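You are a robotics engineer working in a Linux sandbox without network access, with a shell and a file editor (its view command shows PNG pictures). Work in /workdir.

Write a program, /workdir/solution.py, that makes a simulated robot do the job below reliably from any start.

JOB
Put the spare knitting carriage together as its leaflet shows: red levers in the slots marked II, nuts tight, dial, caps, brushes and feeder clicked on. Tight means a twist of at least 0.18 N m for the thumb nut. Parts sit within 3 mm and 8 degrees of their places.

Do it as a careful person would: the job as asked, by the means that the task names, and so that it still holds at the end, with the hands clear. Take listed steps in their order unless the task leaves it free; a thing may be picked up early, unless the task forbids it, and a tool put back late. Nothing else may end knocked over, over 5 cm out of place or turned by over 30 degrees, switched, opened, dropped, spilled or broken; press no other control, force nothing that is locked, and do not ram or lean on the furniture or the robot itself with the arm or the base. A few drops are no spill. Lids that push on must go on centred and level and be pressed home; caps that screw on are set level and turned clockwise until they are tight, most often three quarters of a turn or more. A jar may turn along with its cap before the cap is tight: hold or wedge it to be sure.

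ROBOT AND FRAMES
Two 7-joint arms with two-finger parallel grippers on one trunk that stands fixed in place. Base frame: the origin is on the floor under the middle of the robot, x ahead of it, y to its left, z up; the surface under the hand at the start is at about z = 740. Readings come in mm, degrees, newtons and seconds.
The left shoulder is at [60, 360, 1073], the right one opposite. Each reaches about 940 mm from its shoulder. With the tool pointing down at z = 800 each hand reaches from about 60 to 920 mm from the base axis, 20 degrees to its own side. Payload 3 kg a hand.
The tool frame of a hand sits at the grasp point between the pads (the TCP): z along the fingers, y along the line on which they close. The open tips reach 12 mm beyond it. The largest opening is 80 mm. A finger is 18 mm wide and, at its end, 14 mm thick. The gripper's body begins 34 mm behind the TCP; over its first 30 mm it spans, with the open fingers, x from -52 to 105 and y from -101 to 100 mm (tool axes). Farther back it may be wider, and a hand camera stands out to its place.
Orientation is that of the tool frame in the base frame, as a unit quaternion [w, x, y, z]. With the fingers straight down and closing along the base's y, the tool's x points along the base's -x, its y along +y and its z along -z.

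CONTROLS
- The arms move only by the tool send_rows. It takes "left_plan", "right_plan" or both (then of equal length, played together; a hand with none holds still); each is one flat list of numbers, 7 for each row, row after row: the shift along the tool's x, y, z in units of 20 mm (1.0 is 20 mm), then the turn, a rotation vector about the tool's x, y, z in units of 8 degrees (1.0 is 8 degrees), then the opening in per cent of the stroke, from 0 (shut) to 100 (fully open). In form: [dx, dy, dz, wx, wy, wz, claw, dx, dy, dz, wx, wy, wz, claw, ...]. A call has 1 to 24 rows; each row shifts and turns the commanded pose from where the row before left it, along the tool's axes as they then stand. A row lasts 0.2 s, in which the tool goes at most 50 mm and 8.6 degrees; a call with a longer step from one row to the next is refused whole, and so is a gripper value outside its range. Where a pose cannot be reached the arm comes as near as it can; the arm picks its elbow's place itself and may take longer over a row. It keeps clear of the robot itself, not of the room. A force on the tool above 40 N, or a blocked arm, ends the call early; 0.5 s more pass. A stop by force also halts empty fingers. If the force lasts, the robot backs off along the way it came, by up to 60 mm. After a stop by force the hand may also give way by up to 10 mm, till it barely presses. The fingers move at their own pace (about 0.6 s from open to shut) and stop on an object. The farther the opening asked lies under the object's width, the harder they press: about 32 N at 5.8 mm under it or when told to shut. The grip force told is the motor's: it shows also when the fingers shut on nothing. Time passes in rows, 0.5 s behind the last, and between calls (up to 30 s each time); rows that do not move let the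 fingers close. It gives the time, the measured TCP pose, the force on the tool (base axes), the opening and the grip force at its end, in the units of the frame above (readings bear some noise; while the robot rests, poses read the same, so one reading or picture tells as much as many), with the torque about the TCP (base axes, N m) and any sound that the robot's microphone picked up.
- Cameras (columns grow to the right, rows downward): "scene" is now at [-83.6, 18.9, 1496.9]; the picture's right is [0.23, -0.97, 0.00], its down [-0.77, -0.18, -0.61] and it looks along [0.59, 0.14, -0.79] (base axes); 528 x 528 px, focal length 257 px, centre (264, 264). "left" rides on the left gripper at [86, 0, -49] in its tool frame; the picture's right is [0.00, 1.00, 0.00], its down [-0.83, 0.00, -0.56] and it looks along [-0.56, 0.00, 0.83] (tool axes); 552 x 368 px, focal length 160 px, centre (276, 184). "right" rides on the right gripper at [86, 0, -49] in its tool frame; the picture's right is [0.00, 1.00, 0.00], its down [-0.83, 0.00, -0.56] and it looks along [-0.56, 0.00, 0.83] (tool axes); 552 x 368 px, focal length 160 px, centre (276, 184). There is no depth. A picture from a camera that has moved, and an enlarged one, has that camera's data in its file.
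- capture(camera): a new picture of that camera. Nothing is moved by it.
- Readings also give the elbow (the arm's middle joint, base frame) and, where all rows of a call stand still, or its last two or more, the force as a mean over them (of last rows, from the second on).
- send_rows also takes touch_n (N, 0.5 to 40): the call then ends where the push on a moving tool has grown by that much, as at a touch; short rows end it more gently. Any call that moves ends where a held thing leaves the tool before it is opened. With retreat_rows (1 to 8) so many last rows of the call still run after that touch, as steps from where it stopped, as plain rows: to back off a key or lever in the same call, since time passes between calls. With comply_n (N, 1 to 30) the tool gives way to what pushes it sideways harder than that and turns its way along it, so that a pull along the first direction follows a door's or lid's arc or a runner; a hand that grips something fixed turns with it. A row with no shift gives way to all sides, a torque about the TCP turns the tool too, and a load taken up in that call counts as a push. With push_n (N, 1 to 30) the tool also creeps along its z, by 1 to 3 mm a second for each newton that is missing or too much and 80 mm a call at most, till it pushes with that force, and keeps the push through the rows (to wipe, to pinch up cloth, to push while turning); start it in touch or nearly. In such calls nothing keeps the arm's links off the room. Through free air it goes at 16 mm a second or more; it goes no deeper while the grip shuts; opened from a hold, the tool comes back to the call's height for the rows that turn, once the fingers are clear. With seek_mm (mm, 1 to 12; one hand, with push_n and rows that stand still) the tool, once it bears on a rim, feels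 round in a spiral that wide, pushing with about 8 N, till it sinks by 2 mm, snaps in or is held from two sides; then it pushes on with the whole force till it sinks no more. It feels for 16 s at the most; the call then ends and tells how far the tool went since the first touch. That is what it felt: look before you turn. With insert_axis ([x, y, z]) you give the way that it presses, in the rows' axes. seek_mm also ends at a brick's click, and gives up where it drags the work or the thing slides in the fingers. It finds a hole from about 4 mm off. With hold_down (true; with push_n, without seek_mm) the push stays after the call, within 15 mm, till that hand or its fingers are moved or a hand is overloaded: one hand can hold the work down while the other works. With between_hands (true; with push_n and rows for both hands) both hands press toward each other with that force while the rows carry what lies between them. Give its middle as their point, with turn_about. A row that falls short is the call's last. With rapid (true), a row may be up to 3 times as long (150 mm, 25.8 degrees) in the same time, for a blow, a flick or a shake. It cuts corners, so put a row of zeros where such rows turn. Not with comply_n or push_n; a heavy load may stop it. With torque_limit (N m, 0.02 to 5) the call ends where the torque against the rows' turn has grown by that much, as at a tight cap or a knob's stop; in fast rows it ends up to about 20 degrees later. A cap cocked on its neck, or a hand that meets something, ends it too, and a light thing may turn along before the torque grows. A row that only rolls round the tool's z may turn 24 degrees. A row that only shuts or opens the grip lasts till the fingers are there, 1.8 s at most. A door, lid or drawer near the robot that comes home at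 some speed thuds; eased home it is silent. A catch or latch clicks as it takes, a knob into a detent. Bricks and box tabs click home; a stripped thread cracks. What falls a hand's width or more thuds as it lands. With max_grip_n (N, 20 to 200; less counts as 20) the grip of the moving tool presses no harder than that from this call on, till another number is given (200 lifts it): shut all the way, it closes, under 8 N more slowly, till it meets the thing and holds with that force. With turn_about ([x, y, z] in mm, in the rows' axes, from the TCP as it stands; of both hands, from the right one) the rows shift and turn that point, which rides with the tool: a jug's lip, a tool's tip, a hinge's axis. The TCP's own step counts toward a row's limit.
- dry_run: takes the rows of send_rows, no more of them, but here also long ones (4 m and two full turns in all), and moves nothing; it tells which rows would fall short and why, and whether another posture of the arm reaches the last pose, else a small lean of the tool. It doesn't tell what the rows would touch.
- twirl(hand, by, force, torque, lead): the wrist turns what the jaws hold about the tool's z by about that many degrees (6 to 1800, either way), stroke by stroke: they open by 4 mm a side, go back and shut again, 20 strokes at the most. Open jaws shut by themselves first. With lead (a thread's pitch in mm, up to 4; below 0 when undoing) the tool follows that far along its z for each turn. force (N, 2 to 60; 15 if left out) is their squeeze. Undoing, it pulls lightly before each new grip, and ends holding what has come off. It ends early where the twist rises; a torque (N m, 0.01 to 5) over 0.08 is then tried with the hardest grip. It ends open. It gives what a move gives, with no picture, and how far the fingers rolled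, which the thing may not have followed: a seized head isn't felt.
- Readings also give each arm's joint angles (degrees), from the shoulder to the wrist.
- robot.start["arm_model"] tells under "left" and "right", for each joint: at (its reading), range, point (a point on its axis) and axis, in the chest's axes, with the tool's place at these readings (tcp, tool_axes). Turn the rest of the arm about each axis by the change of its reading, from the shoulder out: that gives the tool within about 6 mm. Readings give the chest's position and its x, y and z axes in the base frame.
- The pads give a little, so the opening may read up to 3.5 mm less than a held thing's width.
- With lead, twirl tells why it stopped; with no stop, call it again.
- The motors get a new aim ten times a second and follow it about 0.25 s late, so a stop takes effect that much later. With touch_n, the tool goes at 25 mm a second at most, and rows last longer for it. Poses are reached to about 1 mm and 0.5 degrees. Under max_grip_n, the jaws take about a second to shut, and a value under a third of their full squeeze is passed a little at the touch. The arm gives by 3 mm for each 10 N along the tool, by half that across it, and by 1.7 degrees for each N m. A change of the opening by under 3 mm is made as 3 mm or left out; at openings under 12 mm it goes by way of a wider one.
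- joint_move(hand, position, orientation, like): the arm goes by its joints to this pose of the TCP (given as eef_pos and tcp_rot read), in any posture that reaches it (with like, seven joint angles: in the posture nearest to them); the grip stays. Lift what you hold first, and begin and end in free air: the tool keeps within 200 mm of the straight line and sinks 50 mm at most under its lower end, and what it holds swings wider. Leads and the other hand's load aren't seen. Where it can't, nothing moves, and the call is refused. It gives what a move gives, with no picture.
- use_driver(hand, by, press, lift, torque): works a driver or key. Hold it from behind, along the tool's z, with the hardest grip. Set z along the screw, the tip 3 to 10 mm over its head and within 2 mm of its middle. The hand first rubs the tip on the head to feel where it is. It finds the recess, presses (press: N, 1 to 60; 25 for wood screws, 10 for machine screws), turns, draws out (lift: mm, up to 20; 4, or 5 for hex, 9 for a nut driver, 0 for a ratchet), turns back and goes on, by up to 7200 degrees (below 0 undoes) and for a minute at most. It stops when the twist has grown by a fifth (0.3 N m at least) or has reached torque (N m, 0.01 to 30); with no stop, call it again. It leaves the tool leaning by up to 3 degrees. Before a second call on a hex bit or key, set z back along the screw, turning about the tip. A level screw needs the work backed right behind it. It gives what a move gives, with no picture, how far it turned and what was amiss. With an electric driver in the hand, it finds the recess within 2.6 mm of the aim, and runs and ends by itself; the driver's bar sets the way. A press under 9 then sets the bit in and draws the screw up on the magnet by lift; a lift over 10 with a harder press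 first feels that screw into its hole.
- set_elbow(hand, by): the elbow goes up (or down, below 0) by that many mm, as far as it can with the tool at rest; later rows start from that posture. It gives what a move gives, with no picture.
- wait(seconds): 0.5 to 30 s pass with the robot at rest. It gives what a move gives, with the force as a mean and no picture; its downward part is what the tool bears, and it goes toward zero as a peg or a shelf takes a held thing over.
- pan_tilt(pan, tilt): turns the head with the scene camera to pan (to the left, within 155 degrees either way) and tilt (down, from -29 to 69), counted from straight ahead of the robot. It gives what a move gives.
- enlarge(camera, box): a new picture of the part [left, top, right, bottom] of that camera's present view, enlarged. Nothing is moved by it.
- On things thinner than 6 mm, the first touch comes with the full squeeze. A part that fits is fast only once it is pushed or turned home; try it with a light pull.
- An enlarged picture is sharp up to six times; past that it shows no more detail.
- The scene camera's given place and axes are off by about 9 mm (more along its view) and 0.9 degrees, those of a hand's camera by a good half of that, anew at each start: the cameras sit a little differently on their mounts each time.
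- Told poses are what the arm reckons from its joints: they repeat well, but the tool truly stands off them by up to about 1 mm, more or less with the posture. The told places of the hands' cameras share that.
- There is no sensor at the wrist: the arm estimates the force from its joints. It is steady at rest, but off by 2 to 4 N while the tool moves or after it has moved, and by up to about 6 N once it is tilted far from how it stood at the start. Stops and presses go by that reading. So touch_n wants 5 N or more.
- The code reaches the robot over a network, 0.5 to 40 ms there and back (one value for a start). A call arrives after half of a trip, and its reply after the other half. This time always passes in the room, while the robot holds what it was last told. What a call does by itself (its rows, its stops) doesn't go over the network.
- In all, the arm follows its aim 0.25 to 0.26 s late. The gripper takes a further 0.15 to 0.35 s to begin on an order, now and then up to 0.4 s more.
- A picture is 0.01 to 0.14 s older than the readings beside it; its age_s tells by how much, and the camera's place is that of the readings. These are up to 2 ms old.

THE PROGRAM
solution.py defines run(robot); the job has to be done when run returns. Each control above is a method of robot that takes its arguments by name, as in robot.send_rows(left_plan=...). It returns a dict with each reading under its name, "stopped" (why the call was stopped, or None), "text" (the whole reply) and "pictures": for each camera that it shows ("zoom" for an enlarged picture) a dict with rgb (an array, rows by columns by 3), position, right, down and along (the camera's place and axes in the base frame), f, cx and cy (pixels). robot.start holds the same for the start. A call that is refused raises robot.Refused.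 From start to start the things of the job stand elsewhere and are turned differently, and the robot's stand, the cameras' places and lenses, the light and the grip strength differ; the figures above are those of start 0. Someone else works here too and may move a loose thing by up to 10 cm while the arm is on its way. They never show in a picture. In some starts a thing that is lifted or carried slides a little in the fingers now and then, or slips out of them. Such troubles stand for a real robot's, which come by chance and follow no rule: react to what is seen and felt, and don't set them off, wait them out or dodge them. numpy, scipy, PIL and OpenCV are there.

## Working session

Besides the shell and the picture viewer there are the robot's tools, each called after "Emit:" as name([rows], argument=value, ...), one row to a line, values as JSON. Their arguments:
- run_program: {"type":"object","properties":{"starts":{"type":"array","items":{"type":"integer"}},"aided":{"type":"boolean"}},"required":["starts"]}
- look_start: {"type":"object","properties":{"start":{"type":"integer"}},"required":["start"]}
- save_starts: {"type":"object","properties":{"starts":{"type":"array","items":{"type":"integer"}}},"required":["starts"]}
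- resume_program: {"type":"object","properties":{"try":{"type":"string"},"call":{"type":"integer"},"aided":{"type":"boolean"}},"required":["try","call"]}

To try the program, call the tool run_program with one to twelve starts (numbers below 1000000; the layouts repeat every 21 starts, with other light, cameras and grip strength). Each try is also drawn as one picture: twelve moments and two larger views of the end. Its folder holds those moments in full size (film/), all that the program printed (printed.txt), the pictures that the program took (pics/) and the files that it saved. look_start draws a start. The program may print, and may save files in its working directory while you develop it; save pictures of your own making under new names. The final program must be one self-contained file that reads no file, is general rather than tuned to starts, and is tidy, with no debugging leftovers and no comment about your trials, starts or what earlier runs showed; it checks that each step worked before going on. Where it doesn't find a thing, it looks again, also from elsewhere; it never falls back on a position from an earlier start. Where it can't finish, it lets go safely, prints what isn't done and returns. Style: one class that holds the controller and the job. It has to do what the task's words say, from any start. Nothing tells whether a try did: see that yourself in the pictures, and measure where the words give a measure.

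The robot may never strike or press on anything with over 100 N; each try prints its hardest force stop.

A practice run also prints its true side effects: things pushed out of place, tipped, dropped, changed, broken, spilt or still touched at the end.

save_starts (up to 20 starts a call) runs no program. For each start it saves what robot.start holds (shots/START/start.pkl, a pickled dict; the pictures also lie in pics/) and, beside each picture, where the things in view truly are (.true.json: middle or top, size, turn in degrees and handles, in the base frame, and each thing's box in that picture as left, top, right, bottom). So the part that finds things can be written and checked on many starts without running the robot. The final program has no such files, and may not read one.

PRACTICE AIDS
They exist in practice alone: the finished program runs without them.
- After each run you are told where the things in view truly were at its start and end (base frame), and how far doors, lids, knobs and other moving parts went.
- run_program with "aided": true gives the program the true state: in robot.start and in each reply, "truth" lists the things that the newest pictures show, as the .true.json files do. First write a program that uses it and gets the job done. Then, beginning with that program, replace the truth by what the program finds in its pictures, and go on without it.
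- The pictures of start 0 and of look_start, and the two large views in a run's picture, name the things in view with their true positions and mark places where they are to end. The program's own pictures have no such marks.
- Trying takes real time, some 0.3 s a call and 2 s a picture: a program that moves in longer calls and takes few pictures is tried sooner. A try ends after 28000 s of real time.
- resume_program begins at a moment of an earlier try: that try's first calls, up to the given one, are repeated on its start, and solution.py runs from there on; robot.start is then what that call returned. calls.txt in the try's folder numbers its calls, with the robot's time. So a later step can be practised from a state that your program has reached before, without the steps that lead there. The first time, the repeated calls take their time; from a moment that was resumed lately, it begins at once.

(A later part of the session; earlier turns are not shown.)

Emit:
run_program(starts=[0,1,2,10,16])

```text
start 0: the program ran to its end; ended at 410 s after 206 calls; force stops 0; side effects: none; picture: runs/021_start0/film.png
truly, at the start (base frame, mm): raising cam middle [416.0, 254.0, 747.0], turned -22.0 degrees; stitch cam middle [773.0, -198.0, 747.0], turned -87.0 degrees; stitch cam middle [681.0, -240.0, 747.0], turned 146.0 degrees; loose hold lever middle [385.0, 178.0, 756.0], turned 108.0 degrees; loose slip lever middle [481.0, 133.0, 756.0], turned -137.0 degrees; loose hold lever middle [584.0, -265.0, 756.0], turned -127.0 degrees; loose slip lever middle [345.0, -201.0, 756.0], turned 67.0 degrees; carriage cover middle [640.0, 480.0, 759.0], turned 96.0 degrees; dial ring middle [484.0, -67.0, 744.0], turned -177.0 degrees; loose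 carriage handle middle [836.0, 477.0, 766.0], turned 4.0 degrees; counter tripper middle [653.0, -128.0, 749.0], turned -28.0 degrees; sinker plate middle [366.0, 454.0, 749.0], turned 149.0 degrees; numbered dial middle [840.0, -311.0, 748.0], turned 138.0 degrees; handle cap middle [393.0, -94.0, 748.0], turned 140.0 degrees; handle cap middle [461.0, -233.0, 748.0], turned -3.0 degrees; thumb nut middle [393.0, 86.0, 750.0], turned 41.0 degrees
truly, at the end (base frame, mm): raising cam middle [693.0, 150.0, 769.0], turned -89.0 degrees; stitch cam middle [634.0, 185.0, 769.0], turned -90.0 degrees; stitch cam middle [634.0, 114.0, 769.0], turned -90.0 degrees; loose hold lever middle [630.0, 238.0, 778.0], turned 91.0 degrees; loose slip lever middle [700.0, 62.0, 778.0], turned -90.0 degrees; loose hold lever middle [631.0, 62.0, 778.0], turned -90.0 degrees; loose slip lever middle [699.0, 238.0, 778.0], turned 90.0 degrees; carriage cover middle [644.0, 379.0, 770.0], turned 44.0 degrees; dial ring middle [484.0, -67.0, 744.0], turned -177.0 degrees; loose carriage handle middle [836.0, 477.0, 766.0], turned 4.0 degrees; counter tripper middle [653.0, -128.0, 749.0], turned -28.0 degrees; sinker plate middle [366.0, 454.0, 749.0], turned 149.0 degrees; numbered dial middle [840.0, -311.0, 748.0], turned 138.0 degrees; handle cap middle [393.0, -94.0, 748.0], turned 140.0 degrees; handle cap middle [461.0, -233.0, 748.0], turned -3.0 degrees; thumb nut middle [393.0, 86.0, 750.0], turned 41.0 degrees
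161  314s TROUBLE the slip lever did not go into its place
194  379s DROPPED [647.20 351.50 840.60]
206  410s EXCEPTION (job.assemble if RESUME else job.run)()
36, in grasp
    self.search(hand, thing)
    ~~~~~~~~~~~^^^^^^^^^^^^^
  File "solution.py", line 1125, in search
    raise SystemExit(f'the {name} was not found')
SystemExit: the cover was not found

start 1: the program ran to its end; ended at 0 s after 1 calls; force stops 0; side effects: none; picture: runs/021_start1/film.png
truly, at the start (base frame, mm): raising cam middle [546.0, 39.0, 747.0], turned 146.0 degrees; stitch cam middle [442.0, -243.0, 747.0], turned 166.0 degrees; stitch cam middle [455.0, -165.0, 747.0], turned 26.0 degrees; loose hold lever middle [410.0, 60.0, 756.0], turned -37.0 degrees; loose slip lever middle [539.0, -85.0, 756.0], turned -91.0 degrees; loose hold lever middle [479.0, 44.0, 756.0], turned -87.0 degrees; loose slip lever middle [879.0, -38.0, 756.0], turned 170.0 degrees; carriage cover middle [679.0, 599.0, 759.0], turned 93.0 degrees; dial ring middle [385.0, 145.0, 744.0], turned -16.0 degrees; loose carriage handle middle [864.0, 553.0, 766.0], turned -164.0 degrees; counter tripper middle [725.0, 7.0, 749.0], turned 9.0 degrees; sinker plate middle [410.0, 385.0, 747.0], turned -102.0 degrees; numbered dial middle [296.0, -115.0, 748.0], turned -57.0 degrees; handle cap middle [634.0, -11.0, 748.0], turned 102.0 degrees; handle cap middle [538.0, -151.0, 748.0], turned -28.0 degrees; thumb nut middle [766.0, -143.0, 750.0], turned -36.0 degrees
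truly, at the end (base frame, mm): raising cam middle [546.0, 39.0, 747.0], turned 146.0 degrees; stitch cam middle [442.0, -243.0, 747.0], turned 166.0 degrees; stitch cam middle [455.0, -165.0, 747.0], turned 26.0 degrees; loose hold lever middle [410.0, 60.0, 756.0], turned -37.0 degrees; loose slip lever middle [539.0, -85.0, 756.0], turned -91.0 degrees; loose hold lever middle [479.0, 44.0, 756.0], turned -87.0 degrees; loose slip lever middle [879.0, -38.0, 756.0], turned 170.0 degrees; carriage cover middle [679.0, 599.0, 759.0], turned 93.0 degrees; dial ring middle [385.0, 145.0, 744.0], turned -16.0 degrees; loose carriage handle middle [864.0, 553.0, 766.0], turned -164.0 degrees; counter tripper middle [725.0, 7.0, 749.0], turned 9.0 degrees; sinker plate middle [410.0, 385.0, 747.0], turned -102.0 degrees; numbered dial middle [296.0, -115.0, 748.0], turned -57.0 degrees; handle cap middle [634.0, -11.0, 748.0], turned 102.0 degrees; handle cap middle [538.0, -151.0, 748.0], turned -28.0 degrees; thumb nut middle [766.0, -143.0, 750.0], turned -36.0 degrees
  1    0s REFUSED send_rows 100.12499999999999 is not a number from 0 to 100
  1    0s EXCEPTION .still(hand, 1), **options)
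           ~
    return self._answer()
           ~~~~~~~~~~~~^^
Refused: 100.12499999999999 is not a number from 0 to 100

start 2: the program ran to its end; ended at 1158 s after 597 calls; force stops 0; side effects: none; picture: runs/021_start2/film.png
truly, at the start (base frame, mm): raising cam middle [475.0, -53.0, 747.0], turned -24.0 degrees; stitch cam middle [387.0, -161.0, 747.0], turned -35.0 degrees; stitch cam middle [562.0, -157.0, 747.0], turned 97.0 degrees; loose hold lever middle [813.0, -10.0, 756.0], turned 86.0 degrees; loose slip lever middle [564.0, -239.0, 756.0], turned -133.0 degrees; loose hold lever middle [886.0, -181.0, 756.0], turned 9.0 degrees; loose slip lever middle [847.0, -404.0, 756.0], turned 142.0 degrees; carriage cover middle [679.0, 444.0, 759.0], turned -86.0 degrees; dial ring middle [637.0, -220.0, 744.0], turned 85.0 degrees; loose carriage handle middle [930.0, 427.0, 766.0], turned 136.0 degrees; counter tripper middle [620.0, -301.0, 749.0], turned 27.0 degrees; sinker plate middle [425.0, 323.0, 753.0], turned 27.0 degrees; numbered dial middle [719.0, -421.0, 748.0], turned -25.0 degrees; handle cap middle [816.0, 175.0, 748.0], turned 96.0 degrees; handle cap middle [399.0, -261.0, 748.0], turned -139.0 degrees; thumb nut middle [511.0, 137.0, 750.0], turned -38.0 degrees
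truly, at the end (base frame, mm): raising cam middle [743.0, 101.0, 769.0], turned -90.0 degrees; stitch cam middle [682.0, 136.0, 769.0], turned -90.0 degrees; stitch cam middle [682.0, 64.0, 769.0], turned -90.0 degrees; loose hold lever middle [679.0, 188.0, 778.0], turned 90.0 degrees; loose slip lever middle [748.0, 12.0, 778.0], turned -90.0 degrees; loose hold lever middle [679.0, 11.0, 778.0], turned -90.0 degrees; loose slip lever middle [748.0, 188.0, 778.0], turned 90.0 degrees; carriage cover middle [712.0, 100.0, 781.0], turned -89.0 degrees; dial ring middle [689.0, 100.0, 790.0], turned 43.0 degrees; loose carriage handle middle [724.0, 100.0, 812.0], turned 91.0 degrees; counter tripper middle [765.0, 101.0, 795.0], turned -89.0 degrees; sinker plate middle [604.0, 100.0, 769.0], turned -90.0 degrees; numbered dial middle [689.0, 99.0, 803.0], turned -51.0 degrees; handle cap middle [725.0, 32.0, 802.0], turned 81.0 degrees; handle cap middle [724.0, 168.0, 802.0], turned -91.0 degrees; thumb nut middle [618.0, 56.0, 779.0], turned -5.0 degrees
 93  195s DROPPED [602.30 21.10 798.20]
178  342s DROPPED [651.90 -20.70 827.20]
549 1077s DROPPED [699.20 -56.20 801.10]
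597 1158s ALL DONE

start 10: the program ran to its end; ended at 451 s after 211 calls; force stops 1, the hardest at 40 N; side effects: none; picture: runs/021_start10/film.png
truly, at the start (base frame, mm): raising cam middle [480.0, 25.0, 747.0], turned -151.0 degrees; stitch cam middle [442.0, -122.0, 747.0], turned 37.0 degrees; stitch cam middle [411.0, -386.0, 747.0], turned 168.0 degrees; loose hold lever middle [922.0, -377.0, 756.0], turned -175.0 degrees; loose slip lever middle [912.0, -181.0, 756.0], turned -90.0 degrees; loose hold lever middle [692.0, -474.0, 756.0], turned -99.0 degrees; loose slip lever middle [598.0, -356.0, 756.0], turned -7.0 degrees; carriage cover middle [676.0, 347.0, 759.0], turned 74.0 degrees; dial ring middle [361.0, -233.0, 744.0], turned 55.0 degrees; loose carriage handle middle [817.0, 468.0, 766.0], turned -81.0 degrees; counter tripper middle [333.0, -133.0, 749.0], turned 95.0 degrees; sinker plate middle [474.0, 217.0, 747.0], turned 101.0 degrees; numbered dial middle [641.0, -301.0, 748.0], turned 159.0 degrees; handle cap middle [746.0, -384.0, 748.0], turned 95.0 degrees; handle cap middle [498.0, -50.0, 748.0], turned -158.0 degrees; thumb nut middle [576.0, -121.0, 750.0], turned -163.0 degrees
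truly, at the end (base frame, mm): raising cam middle [693.0, 50.0, 769.0], turned -90.0 degrees; stitch cam middle [634.0, 14.0, 769.0], turned -91.0 degrees; stitch cam middle [633.0, 85.0, 769.0], turned -90.0 degrees; loose hold lever middle [630.0, -38.0, 778.0], turned -90.0 degrees; loose slip lever middle [912.0, -181.0, 756.0], turned -90.0 degrees; loose hold lever middle [630.0, 137.0, 778.0], turned 90.0 degrees; loose slip lever middle [699.0, 138.0, 778.0], turned 90.0 degrees; carriage cover middle [676.0, 347.0, 759.0], turned 74.0 degrees; dial ring middle [361.0, -233.0, 744.0], turned 55.0 degrees; loose carriage handle middle [817.0, 468.0, 766.0], turned -81.0 degrees; counter tripper middle [333.0, -133.0, 749.0], turned 95.0 degrees; sinker plate middle [474.0, 217.0, 747.0], turned 101.0 degrees; numbered dial middle [641.0, -301.0, 748.0], turned 159.0 degrees; handle cap middle [746.0, -384.0, 748.0], turned 95.0 degrees; handle cap middle [498.0, -50.0, 748.0], turned -158.0 degrees; thumb nut middle [576.0, -121.0, 750.0], turned -163.0 degrees
144  276s TROUBLE the right hand did not arrive (stopped in row 18 (right hand): the force on the tool passed its limit at 40 N (the readings are from after the stop); the commanded pose is now the measured one)
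152  301s TROUBLE the right hand did not arrive (None)
159  313s TROUBLE the right hand did not arrive (None)
166  331s TROUBLE the right hand did not arrive (None)
173  350s TROUBLE the right hand did not arrive (None)
180  368s TROUBLE the right hand did not arrive (None)
187  386s TROUBLE the right hand did not arrive (None)
194  405s TROUBLE the right hand did not arrive (None)
201  423s TROUBLE the right hand did not arrive (None)
208  441s TROUBLE the right hand did not arrive (None)
211  451s EXCEPTION Traceback (most recent call last):
  File
    self.do_step(step)
    ~~~~~~~~~~~~^^^^^^
  File "solution.py", line 1365, in do_step
    raise Trouble(f"the {step['kind']} would not go on")
<run_path>.Trouble: the slip lever would not go on

start 16: the program ran to its end; ended at 236 s after 119 calls; force stops 0; side effects: spare hold lever1 is still touched; picture: runs/021_start16/film.png
truly, at the start (base frame, mm): raising cam middle [405.0, 294.0, 747.0], turned -157.0 degrees; stitch cam middle [343.0, -29.0, 747.0], turned -89.0 degrees; stitch cam middle [461.0, 11.0, 747.0], turned 121.0 degrees; loose hold lever middle [871.0, 7.0, 756.0], turned -54.0 degrees; loose slip lever middle [470.0, 237.0, 756.0], turned -34.0 degrees; loose hold lever middle [554.0, -55.0, 756.0], turned -77.0 degrees; loose slip lever middle [497.0, 86.0, 756.0], turned 27.0 degrees; carriage cover middle [608.0, 557.0, 759.0], turned -59.0 degrees; dial ring middle [703.0, -27.0, 744.0], turned 20.0 degrees; loose carriage handle middle [872.0, 593.0, 766.0], turned 34.0 degrees; counter tripper middle [767.0, 50.0, 749.0], turned -150.0 degrees; sinker plate middle [395.0, 533.0, 754.0], turned 119.0 degrees; numbered dial middle [643.0, -139.0, 748.0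], turned 70.0 degrees; handle cap middle [498.0, -55.0, 748.0], turned -113.0 degrees; handle cap middle [800.0, -32.0, 748.0], turned 49.0 degrees; thumb nut middle [864.0, -133.0, 750.0], turned 135.0 degrees
truly, at the end (base frame, mm): raising cam middle [693.0, 250.0, 769.0], turned -90.0 degrees; stitch cam middle [633.0, 286.0, 769.0], turned -90.0 degrees; stitch cam middle [633.0, 214.0, 769.0], turned -89.0 degrees; loose hold lever middle [682.0, -34.0, 780.0], turned -62.0 degrees; loose slip lever middle [470.0, 237.0, 756.0], turned -34.0 degrees; loose hold lever middle [630.0, 338.0, 778.0], turned 90.0 degrees; loose slip lever middle [497.0, 86.0, 756.0], turned 27.0 degrees; carriage cover middle [608.0, 557.0, 759.0], turned -59.0 degrees; dial ring middle [703.0, -27.0, 744.0], turned 20.0 degrees; loose carriage handle middle [872.0, 593.0, 766.0], turned 34.0 degrees; counter tripper middle [767.0, 50.0, 749.0], turned -150.0 degrees; sinker plate middle [395.0, 533.0, 754.0], turned 119.0 degrees; numbered dial middle [643.0, -139.0, 748.0], turned 70.0 degrees; handle cap middle [498.0, -55.0, 748.0], turned -113.0 degrees; handle cap middle [800.0, -32.0, 748.0], turned 49.0 degrees; thumb nut middle [864.0, -133.0, 750.0], turned 135.0 degrees
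117  234s TROUBLE the right hand did not arrive (None)
119  236s EXCEPTION   self.do_step(step)
    ~~~~~~~~~~~~^^^~~~~^^^^^^^^^^^^^^^^^^^^^^^^^^^^^^^
  File "solution.py", line 827, in travel
    raise Trouble(f'the {hand} hand did not arrive ({stopped})')
<run_path>.Trouble: the right hand did not arrive (None)
```

```bash
cd /workdir && wc -l src/*.py && ls runs | tail -20
```

```text
  198 src/a_geom.py
  225 src/b_vision.py
  266 src/c_things.py
  305 src/d_job.py
  392 src/e_job.py
  106 src/z_dev.py
 1492 total
010_start14
010_start15
010_start17
010_start18
010_start19
011_start0
012_start0
013_start0
014_start0
015_start0
016_start0
017_start0
018_start0
019_start0
020_start0
021_start0
021_start1
021_start10
021_start16
021_start2
```

```bash
cd /workdir && cat src/a_geom.py src/b_vision.py
```

```text
import collections
import functools
import itertools

import cv2
import numpy as np
from scipy.spatial.transform import Rotation


# ---------------------------------------------------------------- poses (4 x 4 matrices, mm and degrees)

def pose(position=(0, 0, 0), turn=(0, 0, 0)):
    """A pose from a position and a rotation vector."""
    T = np.eye(4)
    T[:3, :3] = Rotation.from_rotvec(turn, degrees=True).as_matrix()
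    T[:3, 3] = position
    return T


def flat(x, y, z=0.0, yaw=0.0):
    return pose((x, y, z), (0, 0, yaw))


def inv(T):
    out = np.eye(4)
    out[:3, :3] = T[:3, :3].T
    out[:3, 3] = -T[:3, :3].T @ T[:3, 3]
    return out


def apply(T, points):
    return np.asarray(points, float) @ T[:3, :3].T + T[:3, 3]


def turn_of(T):
    return Rotation.from_matrix(T[:3, :3]).as_rotvec(degrees=True)


def yaw_of(T):
    return float(np.degrees(np.arctan2(-T[0, 1], T[1, 1])))


def tilt_of(T):
    return float(np.degrees(np.arccos(np.clip(T[2, 2], -1, 1))))


def wrap(angle):
    return (angle + 180.0) % 360.0 - 180.0


def unit(v):
    v = np.asarray(v, float)
    return v / np.maximum(np.linalg.norm(v, axis=-1, keepdims=True), 1e-9)


def lifted(T, dz):
    return pose((0, 0, dz)) @ T


def nudged(T, change):
    """T shifted by the first three numbers and turned about its origin by the last three, in its parent's axes."""
    out = pose(turn=change[3:6]) @ T
    out[:3, 3] = T[:3, 3] + change[:3]
    return out


def between(A, B, share):
    step = inv(A) @ B
    return A @ pose(share * step[:3, 3], share * turn_of(step))


def distance(A, B):
    return float(np.linalg.norm(A[:3, 3] - B[:3, 3]))


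# ---------------------------------------------------------------- shapes

def rect(x0, x1, y0, y1):
    return np.array([[x0, y0], [x1, y0], [x1, y1], [x0, y1]], float)


def circle(radius, x=0.0, y=0.0, sides=36):
    a = np.arange(sides) * 2 * np.pi / sides
    return np.stack([x + radius * np.cos(a), y + radius * np.sin(a)], 1)


def grown(outline, by):
    """A counter-clockwise outline with all its sides moved outward."""
    along = unit(np.roll(outline, -1, 0) - outline)
    out = np.stack([along[:, 1], -along[:, 0]], 1)
    before = np.roll(out, 1, 0)
    return outline + by * (out + before) / (1 + (out * before).sum(1, keepdims=True))


def ring(outline, z):
    return np.column_stack([outline, np.full(len(outline), float(z))])


def loft(rings, creases=True, solid=True, polarity=0):
    """A surface through a stack of rings: its edges, and its faces if it is a convex solid.

    Edges show where they form the contour; sharp ones also as creases. A polarity of 1 says that the
    surface is darker than what lies beside it.
    """
    rings = np.asarray(rings, float)
    nxt = np.roll(rings, -1, 1)
    side = unit(np.cross(nxt[1:] - rings[:-1], rings[1:] - nxt[:-1]))
    axis = unit(np.cross(rings[0, 1] - rings[0, 0], rings[0, 2] - rings[0, 1]))
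    cap = np.broadcast_to(axis, side[:1].shape)
    top = cap if solid else -cap
    a = np.concatenate([rings, rings[:-1]]).reshape(-1, 3)
    b = np.concatenate([nxt, rings[1:]]).reshape(-1, 3)
    n1 = np.concatenate([-cap, side, np.roll(side, 1, 1)]).reshape(-1, 3)
    n2 = np.concatenate([side, top, side]).reshape(-1, 3)
    solids = []
    if solid:
        normals = np.concatenate([side.reshape(-1, 3), [-axis, axis]])
        points = np.concatenate([rings[:-1].reshape(-1, 3), [rings[0, 0], rings[-1, 0]]])
        solids = [dict(normals=normals, offsets=(normals * points).sum(1), corners=rings.reshape(-1, 3))]
    return dict(a=a, b=b, n1=n1, n2=n2, sharp=creases & ((n1 * n2).sum(1) < 0.85),
                polarity=np.full(len(a), polarity), solids=solids)


def prism(outline, z0, z1, **style):
    return loft([ring(outline, z0), ring(outline, z1)], **style)


def block(outline, z0, z1, bevel, **style):
    """A prism with rounded-off edges."""
    edge = unit(np.roll(outline, -1, 0) - outline)
    cut = np.stack([outline - bevel * np.roll(edge, 1, 0), outline + bevel * edge], 1).reshape(-1, 2)
    inner = grown(cut, -0.8 * bevel)
    return loft([ring(inner, z0), ring(cut, z0 + bevel), ring(cut, z1 - bevel), ring(inner, z1)],
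                **{'creases': False, **style})


def lathe(profile, x=0.0, y=0.0, sides=36, **style):
    return loft([ring(circle(r, x, y, sides), z) for r, z in profile], **style)


def rim(inner, width, z0, z1, lead=0.01, depth=0.01, **style):
    """The wall round a pocket, with a lead-in at its inner edge."""
    outer = grown(inner, width)
    return loft([ring(outer, z0), ring(outer, z1), ring(grown(inner, lead), z1), ring(inner, z1 - depth),
                 ring(inner, z0)], solid=False, **style)


def mark(outline, z):
    """A line on a level face, such as the mouth of a hole."""
    a = ring(outline, z)
    up = np.tile([0.0, 0.0, 1.0], (len(a), 1))
    return dict(a=a, b=np.roll(a, -1, 0), n1=up, n2=up, sharp=np.ones(len(a), bool),
                polarity=np.zeros(len(a), int), solids=[])


def join(*shapes):
    out = {key: np.concatenate([s[key] for s in shapes]) for key in shapes[0] if key != 'solids'}
    out['solids'] = [solid for s in shapes for solid in s['solids']]
    return out


def moved(shape, T):
    R = T[:3, :3]
    solids = [dict(normals=s['normals'] @ R.T, offsets=s['offsets'] + s['normals'] @ R.T @ T[:3, 3],
                   corners=apply(T, s['corners'])) for s in shape['solids']]
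    return dict(shape, a=apply(T, shape['a']), b=apply(T, shape['b']), n1=shape['n1'] @ R.T,
                n2=shape['n2'] @ R.T, solids=solids)


def hidden(points, eye, solids, margin):
    """Which points have one of the solids, grown by the margin, between them and the eye."""
    out = np.zeros(len(points), bool)
    for solid in solids:
        start = points @ solid['normals'].T - solid['offsets'] - margin
        end = solid['normals'] @ eye - solid['offsets'] - margin
        with np.errstate(divide='ignore', invalid='ignore'):
            cross = start / (start - end)
        enter = np.where(start > 0, np.where(end < 0, cross, 2.0), 0.0).max(1)
        leave = np.where((start <= 0) & (end > 0), cross, 1.0).min(1)
        out |= enter < leave
    return out


def visible_edges(shape, eye, count):
    """Up to count points on the edges that the eye sees, as edge numbers and fractions, and which are contour."""
    a, b = shape['a'], shape['b']
    front1 = ((eye - a) * shape['n1']).sum(1) > 0
    front2 = ((eye - a) * shape['n2']).sum(1) > 0
    contour = front1 != front2
    edges = np.flatnonzero(contour | (shape['sharp'] & front1))
    seen_length = np.linalg.norm(np.cross(b[edges] - a[edges], unit(eye - a[edges])), axis=1)
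    ends = np.cumsum(seen_length)
    at = (np.arange(count) + 0.5) * ends[-1] / count
    k = np.searchsorted(ends, at)
    edges, fraction = edges[k], 1 - (ends[k] - at) / seen_length[k]
    points = a[edges] + fraction[:, None] * (b[edges] - a[edges])
    keep = ~hidden(points + 0.3 * unit(eye - points), eye, shape['solids'], -0.03)
    return edges[keep], fraction[keep], contour[edges[keep]]


# ---------------------------------------------------------------- pictures

# Brightness and two colour differences, in which shadows change little.
TONE = np.array([[0.333, 0.333, 0.333], [1.2, -1.2, 0.0], [0.6, 0.6, -1.2]], np.float32)
DIRECTIONS = 12
# Colours against the wood's: red over green, green over blue, and a quarter of the brightness (all logarithmic).
COLOURS = [('wood', (-0.02, -0.03, 0.03)), ('wood', (0.04, 0.03, -0.2)), ('pale', (-0.22, -0.28, 0.1)),
           ('pale', (-0.22, -0.28, -0.04)), ('pale or black', (-0.2, -0.28, -0.18)), ('black', (-0.1, -0.18, -0.33)),
           ('red', (0.68, -0.13, -0.15)), ('orange', (0.36, 0.42, -0.08)), ('yellow', (-0.03, 0.68, -0.03)),
           ('teal', (-0.88, -0.39, -0.1)), ('blue', (-0.54, -0.78, -0.08)), ('green', (-0.7, 0.2, -0.12))]


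def make_view(picture, hand, wood=None):
    """A hand camera's picture with its lens and told pose; screens are solids (camera frame) that block its view."""
    told = pose(picture['position'])
    told[:3, :3] = Rotation.from_matrix(np.column_stack([picture[k] for k in ('right', 'down', 'along')])).as_matrix()
    return dict(rgb=cv2.GaussianBlur(np.asarray(picture['rgb'], np.float32), (0, 0), 0.8), f=picture['f'],
                centre=np.array([picture['cx'], picture['cy']], float), told=told, turn=np.eye(4), hand=hand,
                wood=wood, screens=[])


def project(view, points):
    """Pixels of points that are given in the camera's frame."""
    return points[..., :2] / np.maximum(points[..., 2:], 1.0) * view['f'] + view['centre']


def pixels_at(image, uv):
    uv = (uv - 0.5).astype(np.float32)
    return cv2.remap(image, uv[..., 0], uv[..., 1], cv2.INTER_LINEAR, borderMode=cv2.BORDER_REPLICATE)


def in_picture(view, uv, border=3):
    height, width = view['rgb'].shape[:2]
    return (uv > border).all(-1) & (uv < [width - border, height - border]).all(-1)


def edge_samples(view, shape, T, count):
    """About count points on the edges that a shape at T (camera frame) shows, with their image normals."""
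    eye = inv(T)[:3, 3]
    edges, fraction, contour = visible_edges(shape, eye, count)
    along = shape['b'][edges] - shape['a'][edges]
    points = shape['a'][edges] + fraction[:, None] * along
    seen = apply(T, points)
    uv = project(view, seen)
    tangent = unit(project(view, apply(T, points + 0.05 * unit(along))) - uv)
    normal = np.stack([tangent[:, 1], -tangent[:, 0]], 1)
    outward = project(view, apply(T, points + 0.05 * (shape['n1'][edges] + shape['n2'][edges]))) - uv
    normal *= np.where((outward * normal).sum(1) < 0, -1, 1)[:, None]
    shown = (seen[:, 2] > 15) & in_picture(view, uv) & ~hidden(seen, np.zeros(3), view['screens'], 0.6)
    return dict(points=points, uv=uv, normal=normal, contour=contour, shown=shown,
                polarity=shape['polarity'][edges] * contour, scale=view['f'] / np.maximum(seen[:, 2], 15))


def match_edges(view, shape, T, reach, count):
    """The shape's edge points, each with the picture's edge that lies within reach (mm) along its normal."""
    samples = edge_samples(view, shape, T, count)
    match = {key: value[samples['shown']] for key, value in samples.items()}
    if len(match['uv']) == 0:
        return dict(match, found=match['uv'], strength=match['scale'])
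    uv, normal = match['uv'], match['normal']
    reach = max(2.0, reach * np.median(match['scale']))
    step = 0.5 if reach <= 6 else 1.0
    offsets = step * np.arange(-np.ceil(reach / step) - 2, np.ceil(reach / step) + 3)
    line = uv[:, None] + offsets[None, :, None] * normal[:, None]
    tangent = np.stack([-normal[:, 1], normal[:, 0]], 1)[:, None]
    profile = sum(pixels_at(view['rgb'], line + k * tangent) for k in (-2, -1, 0, 1, 2)) / 5
    profile = (profile / (profile.mean(1, keepdims=True) + 40)) @ TONE.T
    slope = (profile[:, 2:] - profile[:, :-2]) / (2 * step)
    strength = np.linalg.norm(slope, axis=2)
    strength[match['polarity'][:, None] * slope[..., 0] < 0] = 0
    middle, offsets = strength[:, 1:-1], offsets[2:-2]
    peak = (middle >= strength[:, :-2]) & (middle > strength[:, 2:])
    k = (peak * np.sqrt(middle) * np.exp(-0.75 * (offsets / reach) ** 2)).argmax(1)
    rows = np.arange(len(uv))
    before, best, after = strength[rows, k], strength[rows, k + 1], strength[rows, k + 2]
    shift = np.clip(0.5 * (before - after) / np.minimum(before - 2 * best + after, -1e-9), -1, 1)
    return dict(match, found=uv + (offsets[k] + step * shift)[:, None] * normal, strength=best * peak[rows, k])


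def fit_edges(views, shape, poses_of, sigma, reaches, count=250, first=None):
    """Moves a shape's edges onto those of the pictures.

    poses_of(x) gives the shape's pose in each camera's frame, and x is expected within sigma of zero. The first
    edges may be sought from other poses. Returns x and, for each picture, the share of the edge points that it
    confirms.
    """
    sigma = np.append(sigma, 0.08)      # the last unknown is how much all contours seem grown
    x = np.zeros(len(sigma))

    def misses(x):
        return np.concatenate([((m['found'] - project(v, apply(T, m['points']))) * m['normal']).sum(1) / m['scale']
                               - x[-1] * m['contour'] for v, T, m in zip(views, poses_of(x[:-1]), matches)])

    for reach in reaches:
        matches = [match_edges(v, shape, T, reach, count) for v, T in zip(views, first or poses_of(x[:-1]))]
        strength = np.concatenate([m['strength'] for m in matches])
        noise = np.hypot(0.12, 0.4 / np.concatenate([m['scale'] for m in matches]))
        trust = np.clip(strength / 0.04, 0, 1) * (strength > 0.008) * 40 / count / noise ** 2
        miss = misses(x)
        slope = np.stack([(miss - misses(x + 0.01 * e)) / 0.01 for e in np.eye(len(x))], 1)
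        step = np.zeros(len(x))
        for widen in (100 if first else 3, 2, 1.5, 1, 1, 1, 1):
            weight = trust / (1 + ((miss - slope @ step) / (widen * np.maximum(noise, reach / 5))) ** 2)
            step = np.linalg.solve(slope.T @ (weight[:, None] * slope) + np.diag(sigma ** -2),
                                   slope.T @ (weight * miss) - x / sigma ** 2)
        x, first = x + step, None
    confirmed = (abs(miss - slope @ step) < 2.2 * noise) & (strength > 0.012)
    ends = np.cumsum([len(m['scale']) for m in matches])[:-1]
    return x[:-1], [part.sum() / max(len(part), 0.15 * count) for part in np.split(confirmed, ends)]


def edge_maps(view, spread):
    """For each direction, how clearly the picture has such an edge within spread pixels."""
    key = ('edges', spread)
    if key not in view:
        tone = np.log(view['rgb'] + 40) @ TONE.T
        gx, gy = (cv2.Sobel(tone, cv2.CV_32F, *order, scale=0.125) for order in ((1, 0), (0, 1)))
        straight, oblique = (gx * gx - gy * gy).sum(2), 2 * (gx * gy).sum(2)
        strength = np.clip(np.hypot(straight, oblique) ** 0.5 / 0.03 - 0.25, 0, 1)
        angle = 0.5 * np.arctan2(oblique, straight)
        disc = cv2.getStructuringElement(cv2.MORPH_ELLIPSE, (2 * spread + 1, 2 * spread + 1))
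        maps = [strength * np.cos(angle - k * np.pi / DIRECTIONS) ** 20 for k in range(DIRECTIONS)]
        view[key] = np.stack([cv2.blur(cv2.dilate(m.astype(np.float32), disc), (spread + 1 | 1,) * 2) for m in maps])
    return view[key]


def colour_mask(view, colour):
    """Which pixels have this colour, judged against the table's wood as that camera sees it."""
    if 'colours' not in view:
        log = np.log(view['rgb'] + 8) - view['wood']
        tint = np.stack([log[..., 0] - log[..., 1], log[..., 1] - log[..., 2], 0.25 * log.mean(2)], -1)
        view['colours'] = np.argmin([((tint - np.float32(c)) ** 2).sum(2) for _, c in COLOURS], 0)
    return np.isin(view['colours'], [k for k, (name, _) in enumerate(COLOURS) if colour in name]).astype(np.float32)


def wood_of(pictures):
    """The table's colour (logarithmic) in pictures that show mostly table."""
    log = np.log(np.concatenate([np.reshape(p, (-1, 3))[::7] for p in pictures]) + 8.0)
    return np.median(log[(log[:, 0] - log[:, 2] > 0.42) & (log[:, 0] - log[:, 1] < 0.6)], 0).astype(np.float32)


def score_shifts(view, camera, shape, T, shifts, step, mask):
    """How well the picture shows a shape at T, moved by each of the shifts (step mm apart).

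    Edges count, and so does a contour with the mask's colour inside and not outside.
    """
    local = inv(camera) @ T
    samples = edge_samples(view, shape, local, 80)
    scale = view['f'] / np.linalg.norm(local[:3, 3])
    maps = edge_maps(view, int(np.clip(round(0.5 * step * scale - 0.7), 0, 12)))
    normal, contour = samples['normal'], samples['contour']
    direction = np.round(np.arctan2(normal[:, 1], normal[:, 0]) * DIRECTIONS / np.pi).astype(int) % DIRECTIONS
    seen, moves = apply(local, samples['points']), shifts @ camera[:3, :3]
    across = normal * (0.5 * step * scale + 1.5)

    def look_up(image, uv, *layer):
        inside = in_picture(view, uv)
        u, v = np.moveaxis((uv * inside[..., None]).astype(int), -1, 0)
        return np.where(inside, image[(*layer, v, u)], 0.25).mean(1)

    def tinted(moves, chosen):
        uv = project(view, seen[chosen] + moves[:, None])
        return look_up(mask, uv - across[chosen]) - look_up(mask, uv + across[chosen])

    if mask is None:
        return look_up(maps, project(view, seen + moves[:, None]), direction)
    contour, scores = np.flatnonzero(contour), np.zeros(len(shifts))
    likely = tinted(moves, contour[::max(1, len(contour) // 10)]) > (0.15 if len(shifts) > 30 else -2)
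    scores[likely] = (0.6 * look_up(maps, project(view, seen + moves[likely, None]), direction)
                      + 0.4 * tinted(moves[likely], contour))
    return scores


def grid_within(radius, step):
    """Level shifts on a grid, up to a radius."""
    line = step * np.arange(-(radius // step), radius // step + 1)
    shifts = np.stack(np.meshgrid(line, line, [0.0]), -1).reshape(-1, 3)
    return shifts[np.linalg.norm(shifts, axis=1) <= radius]


def search_shape(view, camera, shape, colour, places, step, attitudes, most=1):
    """The likeliest poses of a shape, as (score, pose), among the places (step mm apart) and attitudes."""
    mask = colour_mask(view, colour) if colour else None
    size = np.ptp(shape['a'], axis=0).max()
    seen = apply(inv(camera), places + (0, 0, apply(attitudes[0], shape['a'])[:, 2].mean()))
    uv = project(view, seen)
    keep = in_picture(view, uv) & (seen[:, 2] > 15)
    if colour and keep.any():
        window = int(size * view['f'] / np.median(seen[keep, 2])) | 1
        keep[keep] = cv2.blur(mask, (window, window))[tuple(uv[keep].astype(int).T[::-1])] > 0.05
    places = places[keep]
    scores, chosen = np.zeros(len(places)), np.zeros(len(places), int)
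    cells = np.floor(places[:, :2] / (0.3 * (camera[2, 3] - places[:, 2:]))) @ (1, 1000)
    for cell in np.unique(cells):
        group = np.flatnonzero(cells == cell)
        middle = places[group].mean(0)
        table = np.array([score_shifts(view, camera, shape, pose(middle) @ attitude, places[group] - middle, step, mask)
                          for attitude in attitudes])
        scores[group], chosen[group] = table.max(0), table.argmax(0)
    best = []
    while len(best) < most and len(scores) and scores.max() > 0.2:
        k = scores.argmax()
        best.append((scores[k], pose(places[k]) @ attitudes[chosen[k]]))
        scores[np.linalg.norm(places - places[k], axis=1) < 0.4 * size] = 0
    return best


def seen_from_above(views, area, height):
    """Pictures taken from one place, joined into that of a camera looking straight down with a pixel to the mm."""
    told = views[0]['told']
    above = np.array([[0, 1, 0], [1, 0, 0], [0, 0, -1.0]])
    turn = np.eye(4)
    turn[:3, :3] = told[:3, :3].T @ above
    (x0, x1), (y0, y1) = area
    f, centre = told[2, 3] - height, (told[1, 3] - y0, told[0, 3] - x0)
    u, v = np.meshgrid(np.arange(y1 - y0) + 0.5 - centre[0], np.arange(x1 - x0) + 0.5 - centre[1])
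    rays = apply(turn, np.stack([u, v, np.full(u.shape, f)], -1))
    rgb = np.zeros(u.shape + (3,), np.float32) + np.exp(views[0]['wood']) - 8
    for view in sorted(views, key=lambda view: view['f']):
        uv = project(view, rays)
        inside = in_picture(view, uv, 1)
        rgb[inside] = pixels_at(view['rgb'], uv)[inside]
    return dict(views[0], rgb=rgb, f=f, centre=np.array(centre), turn=turn, screens=[])
```

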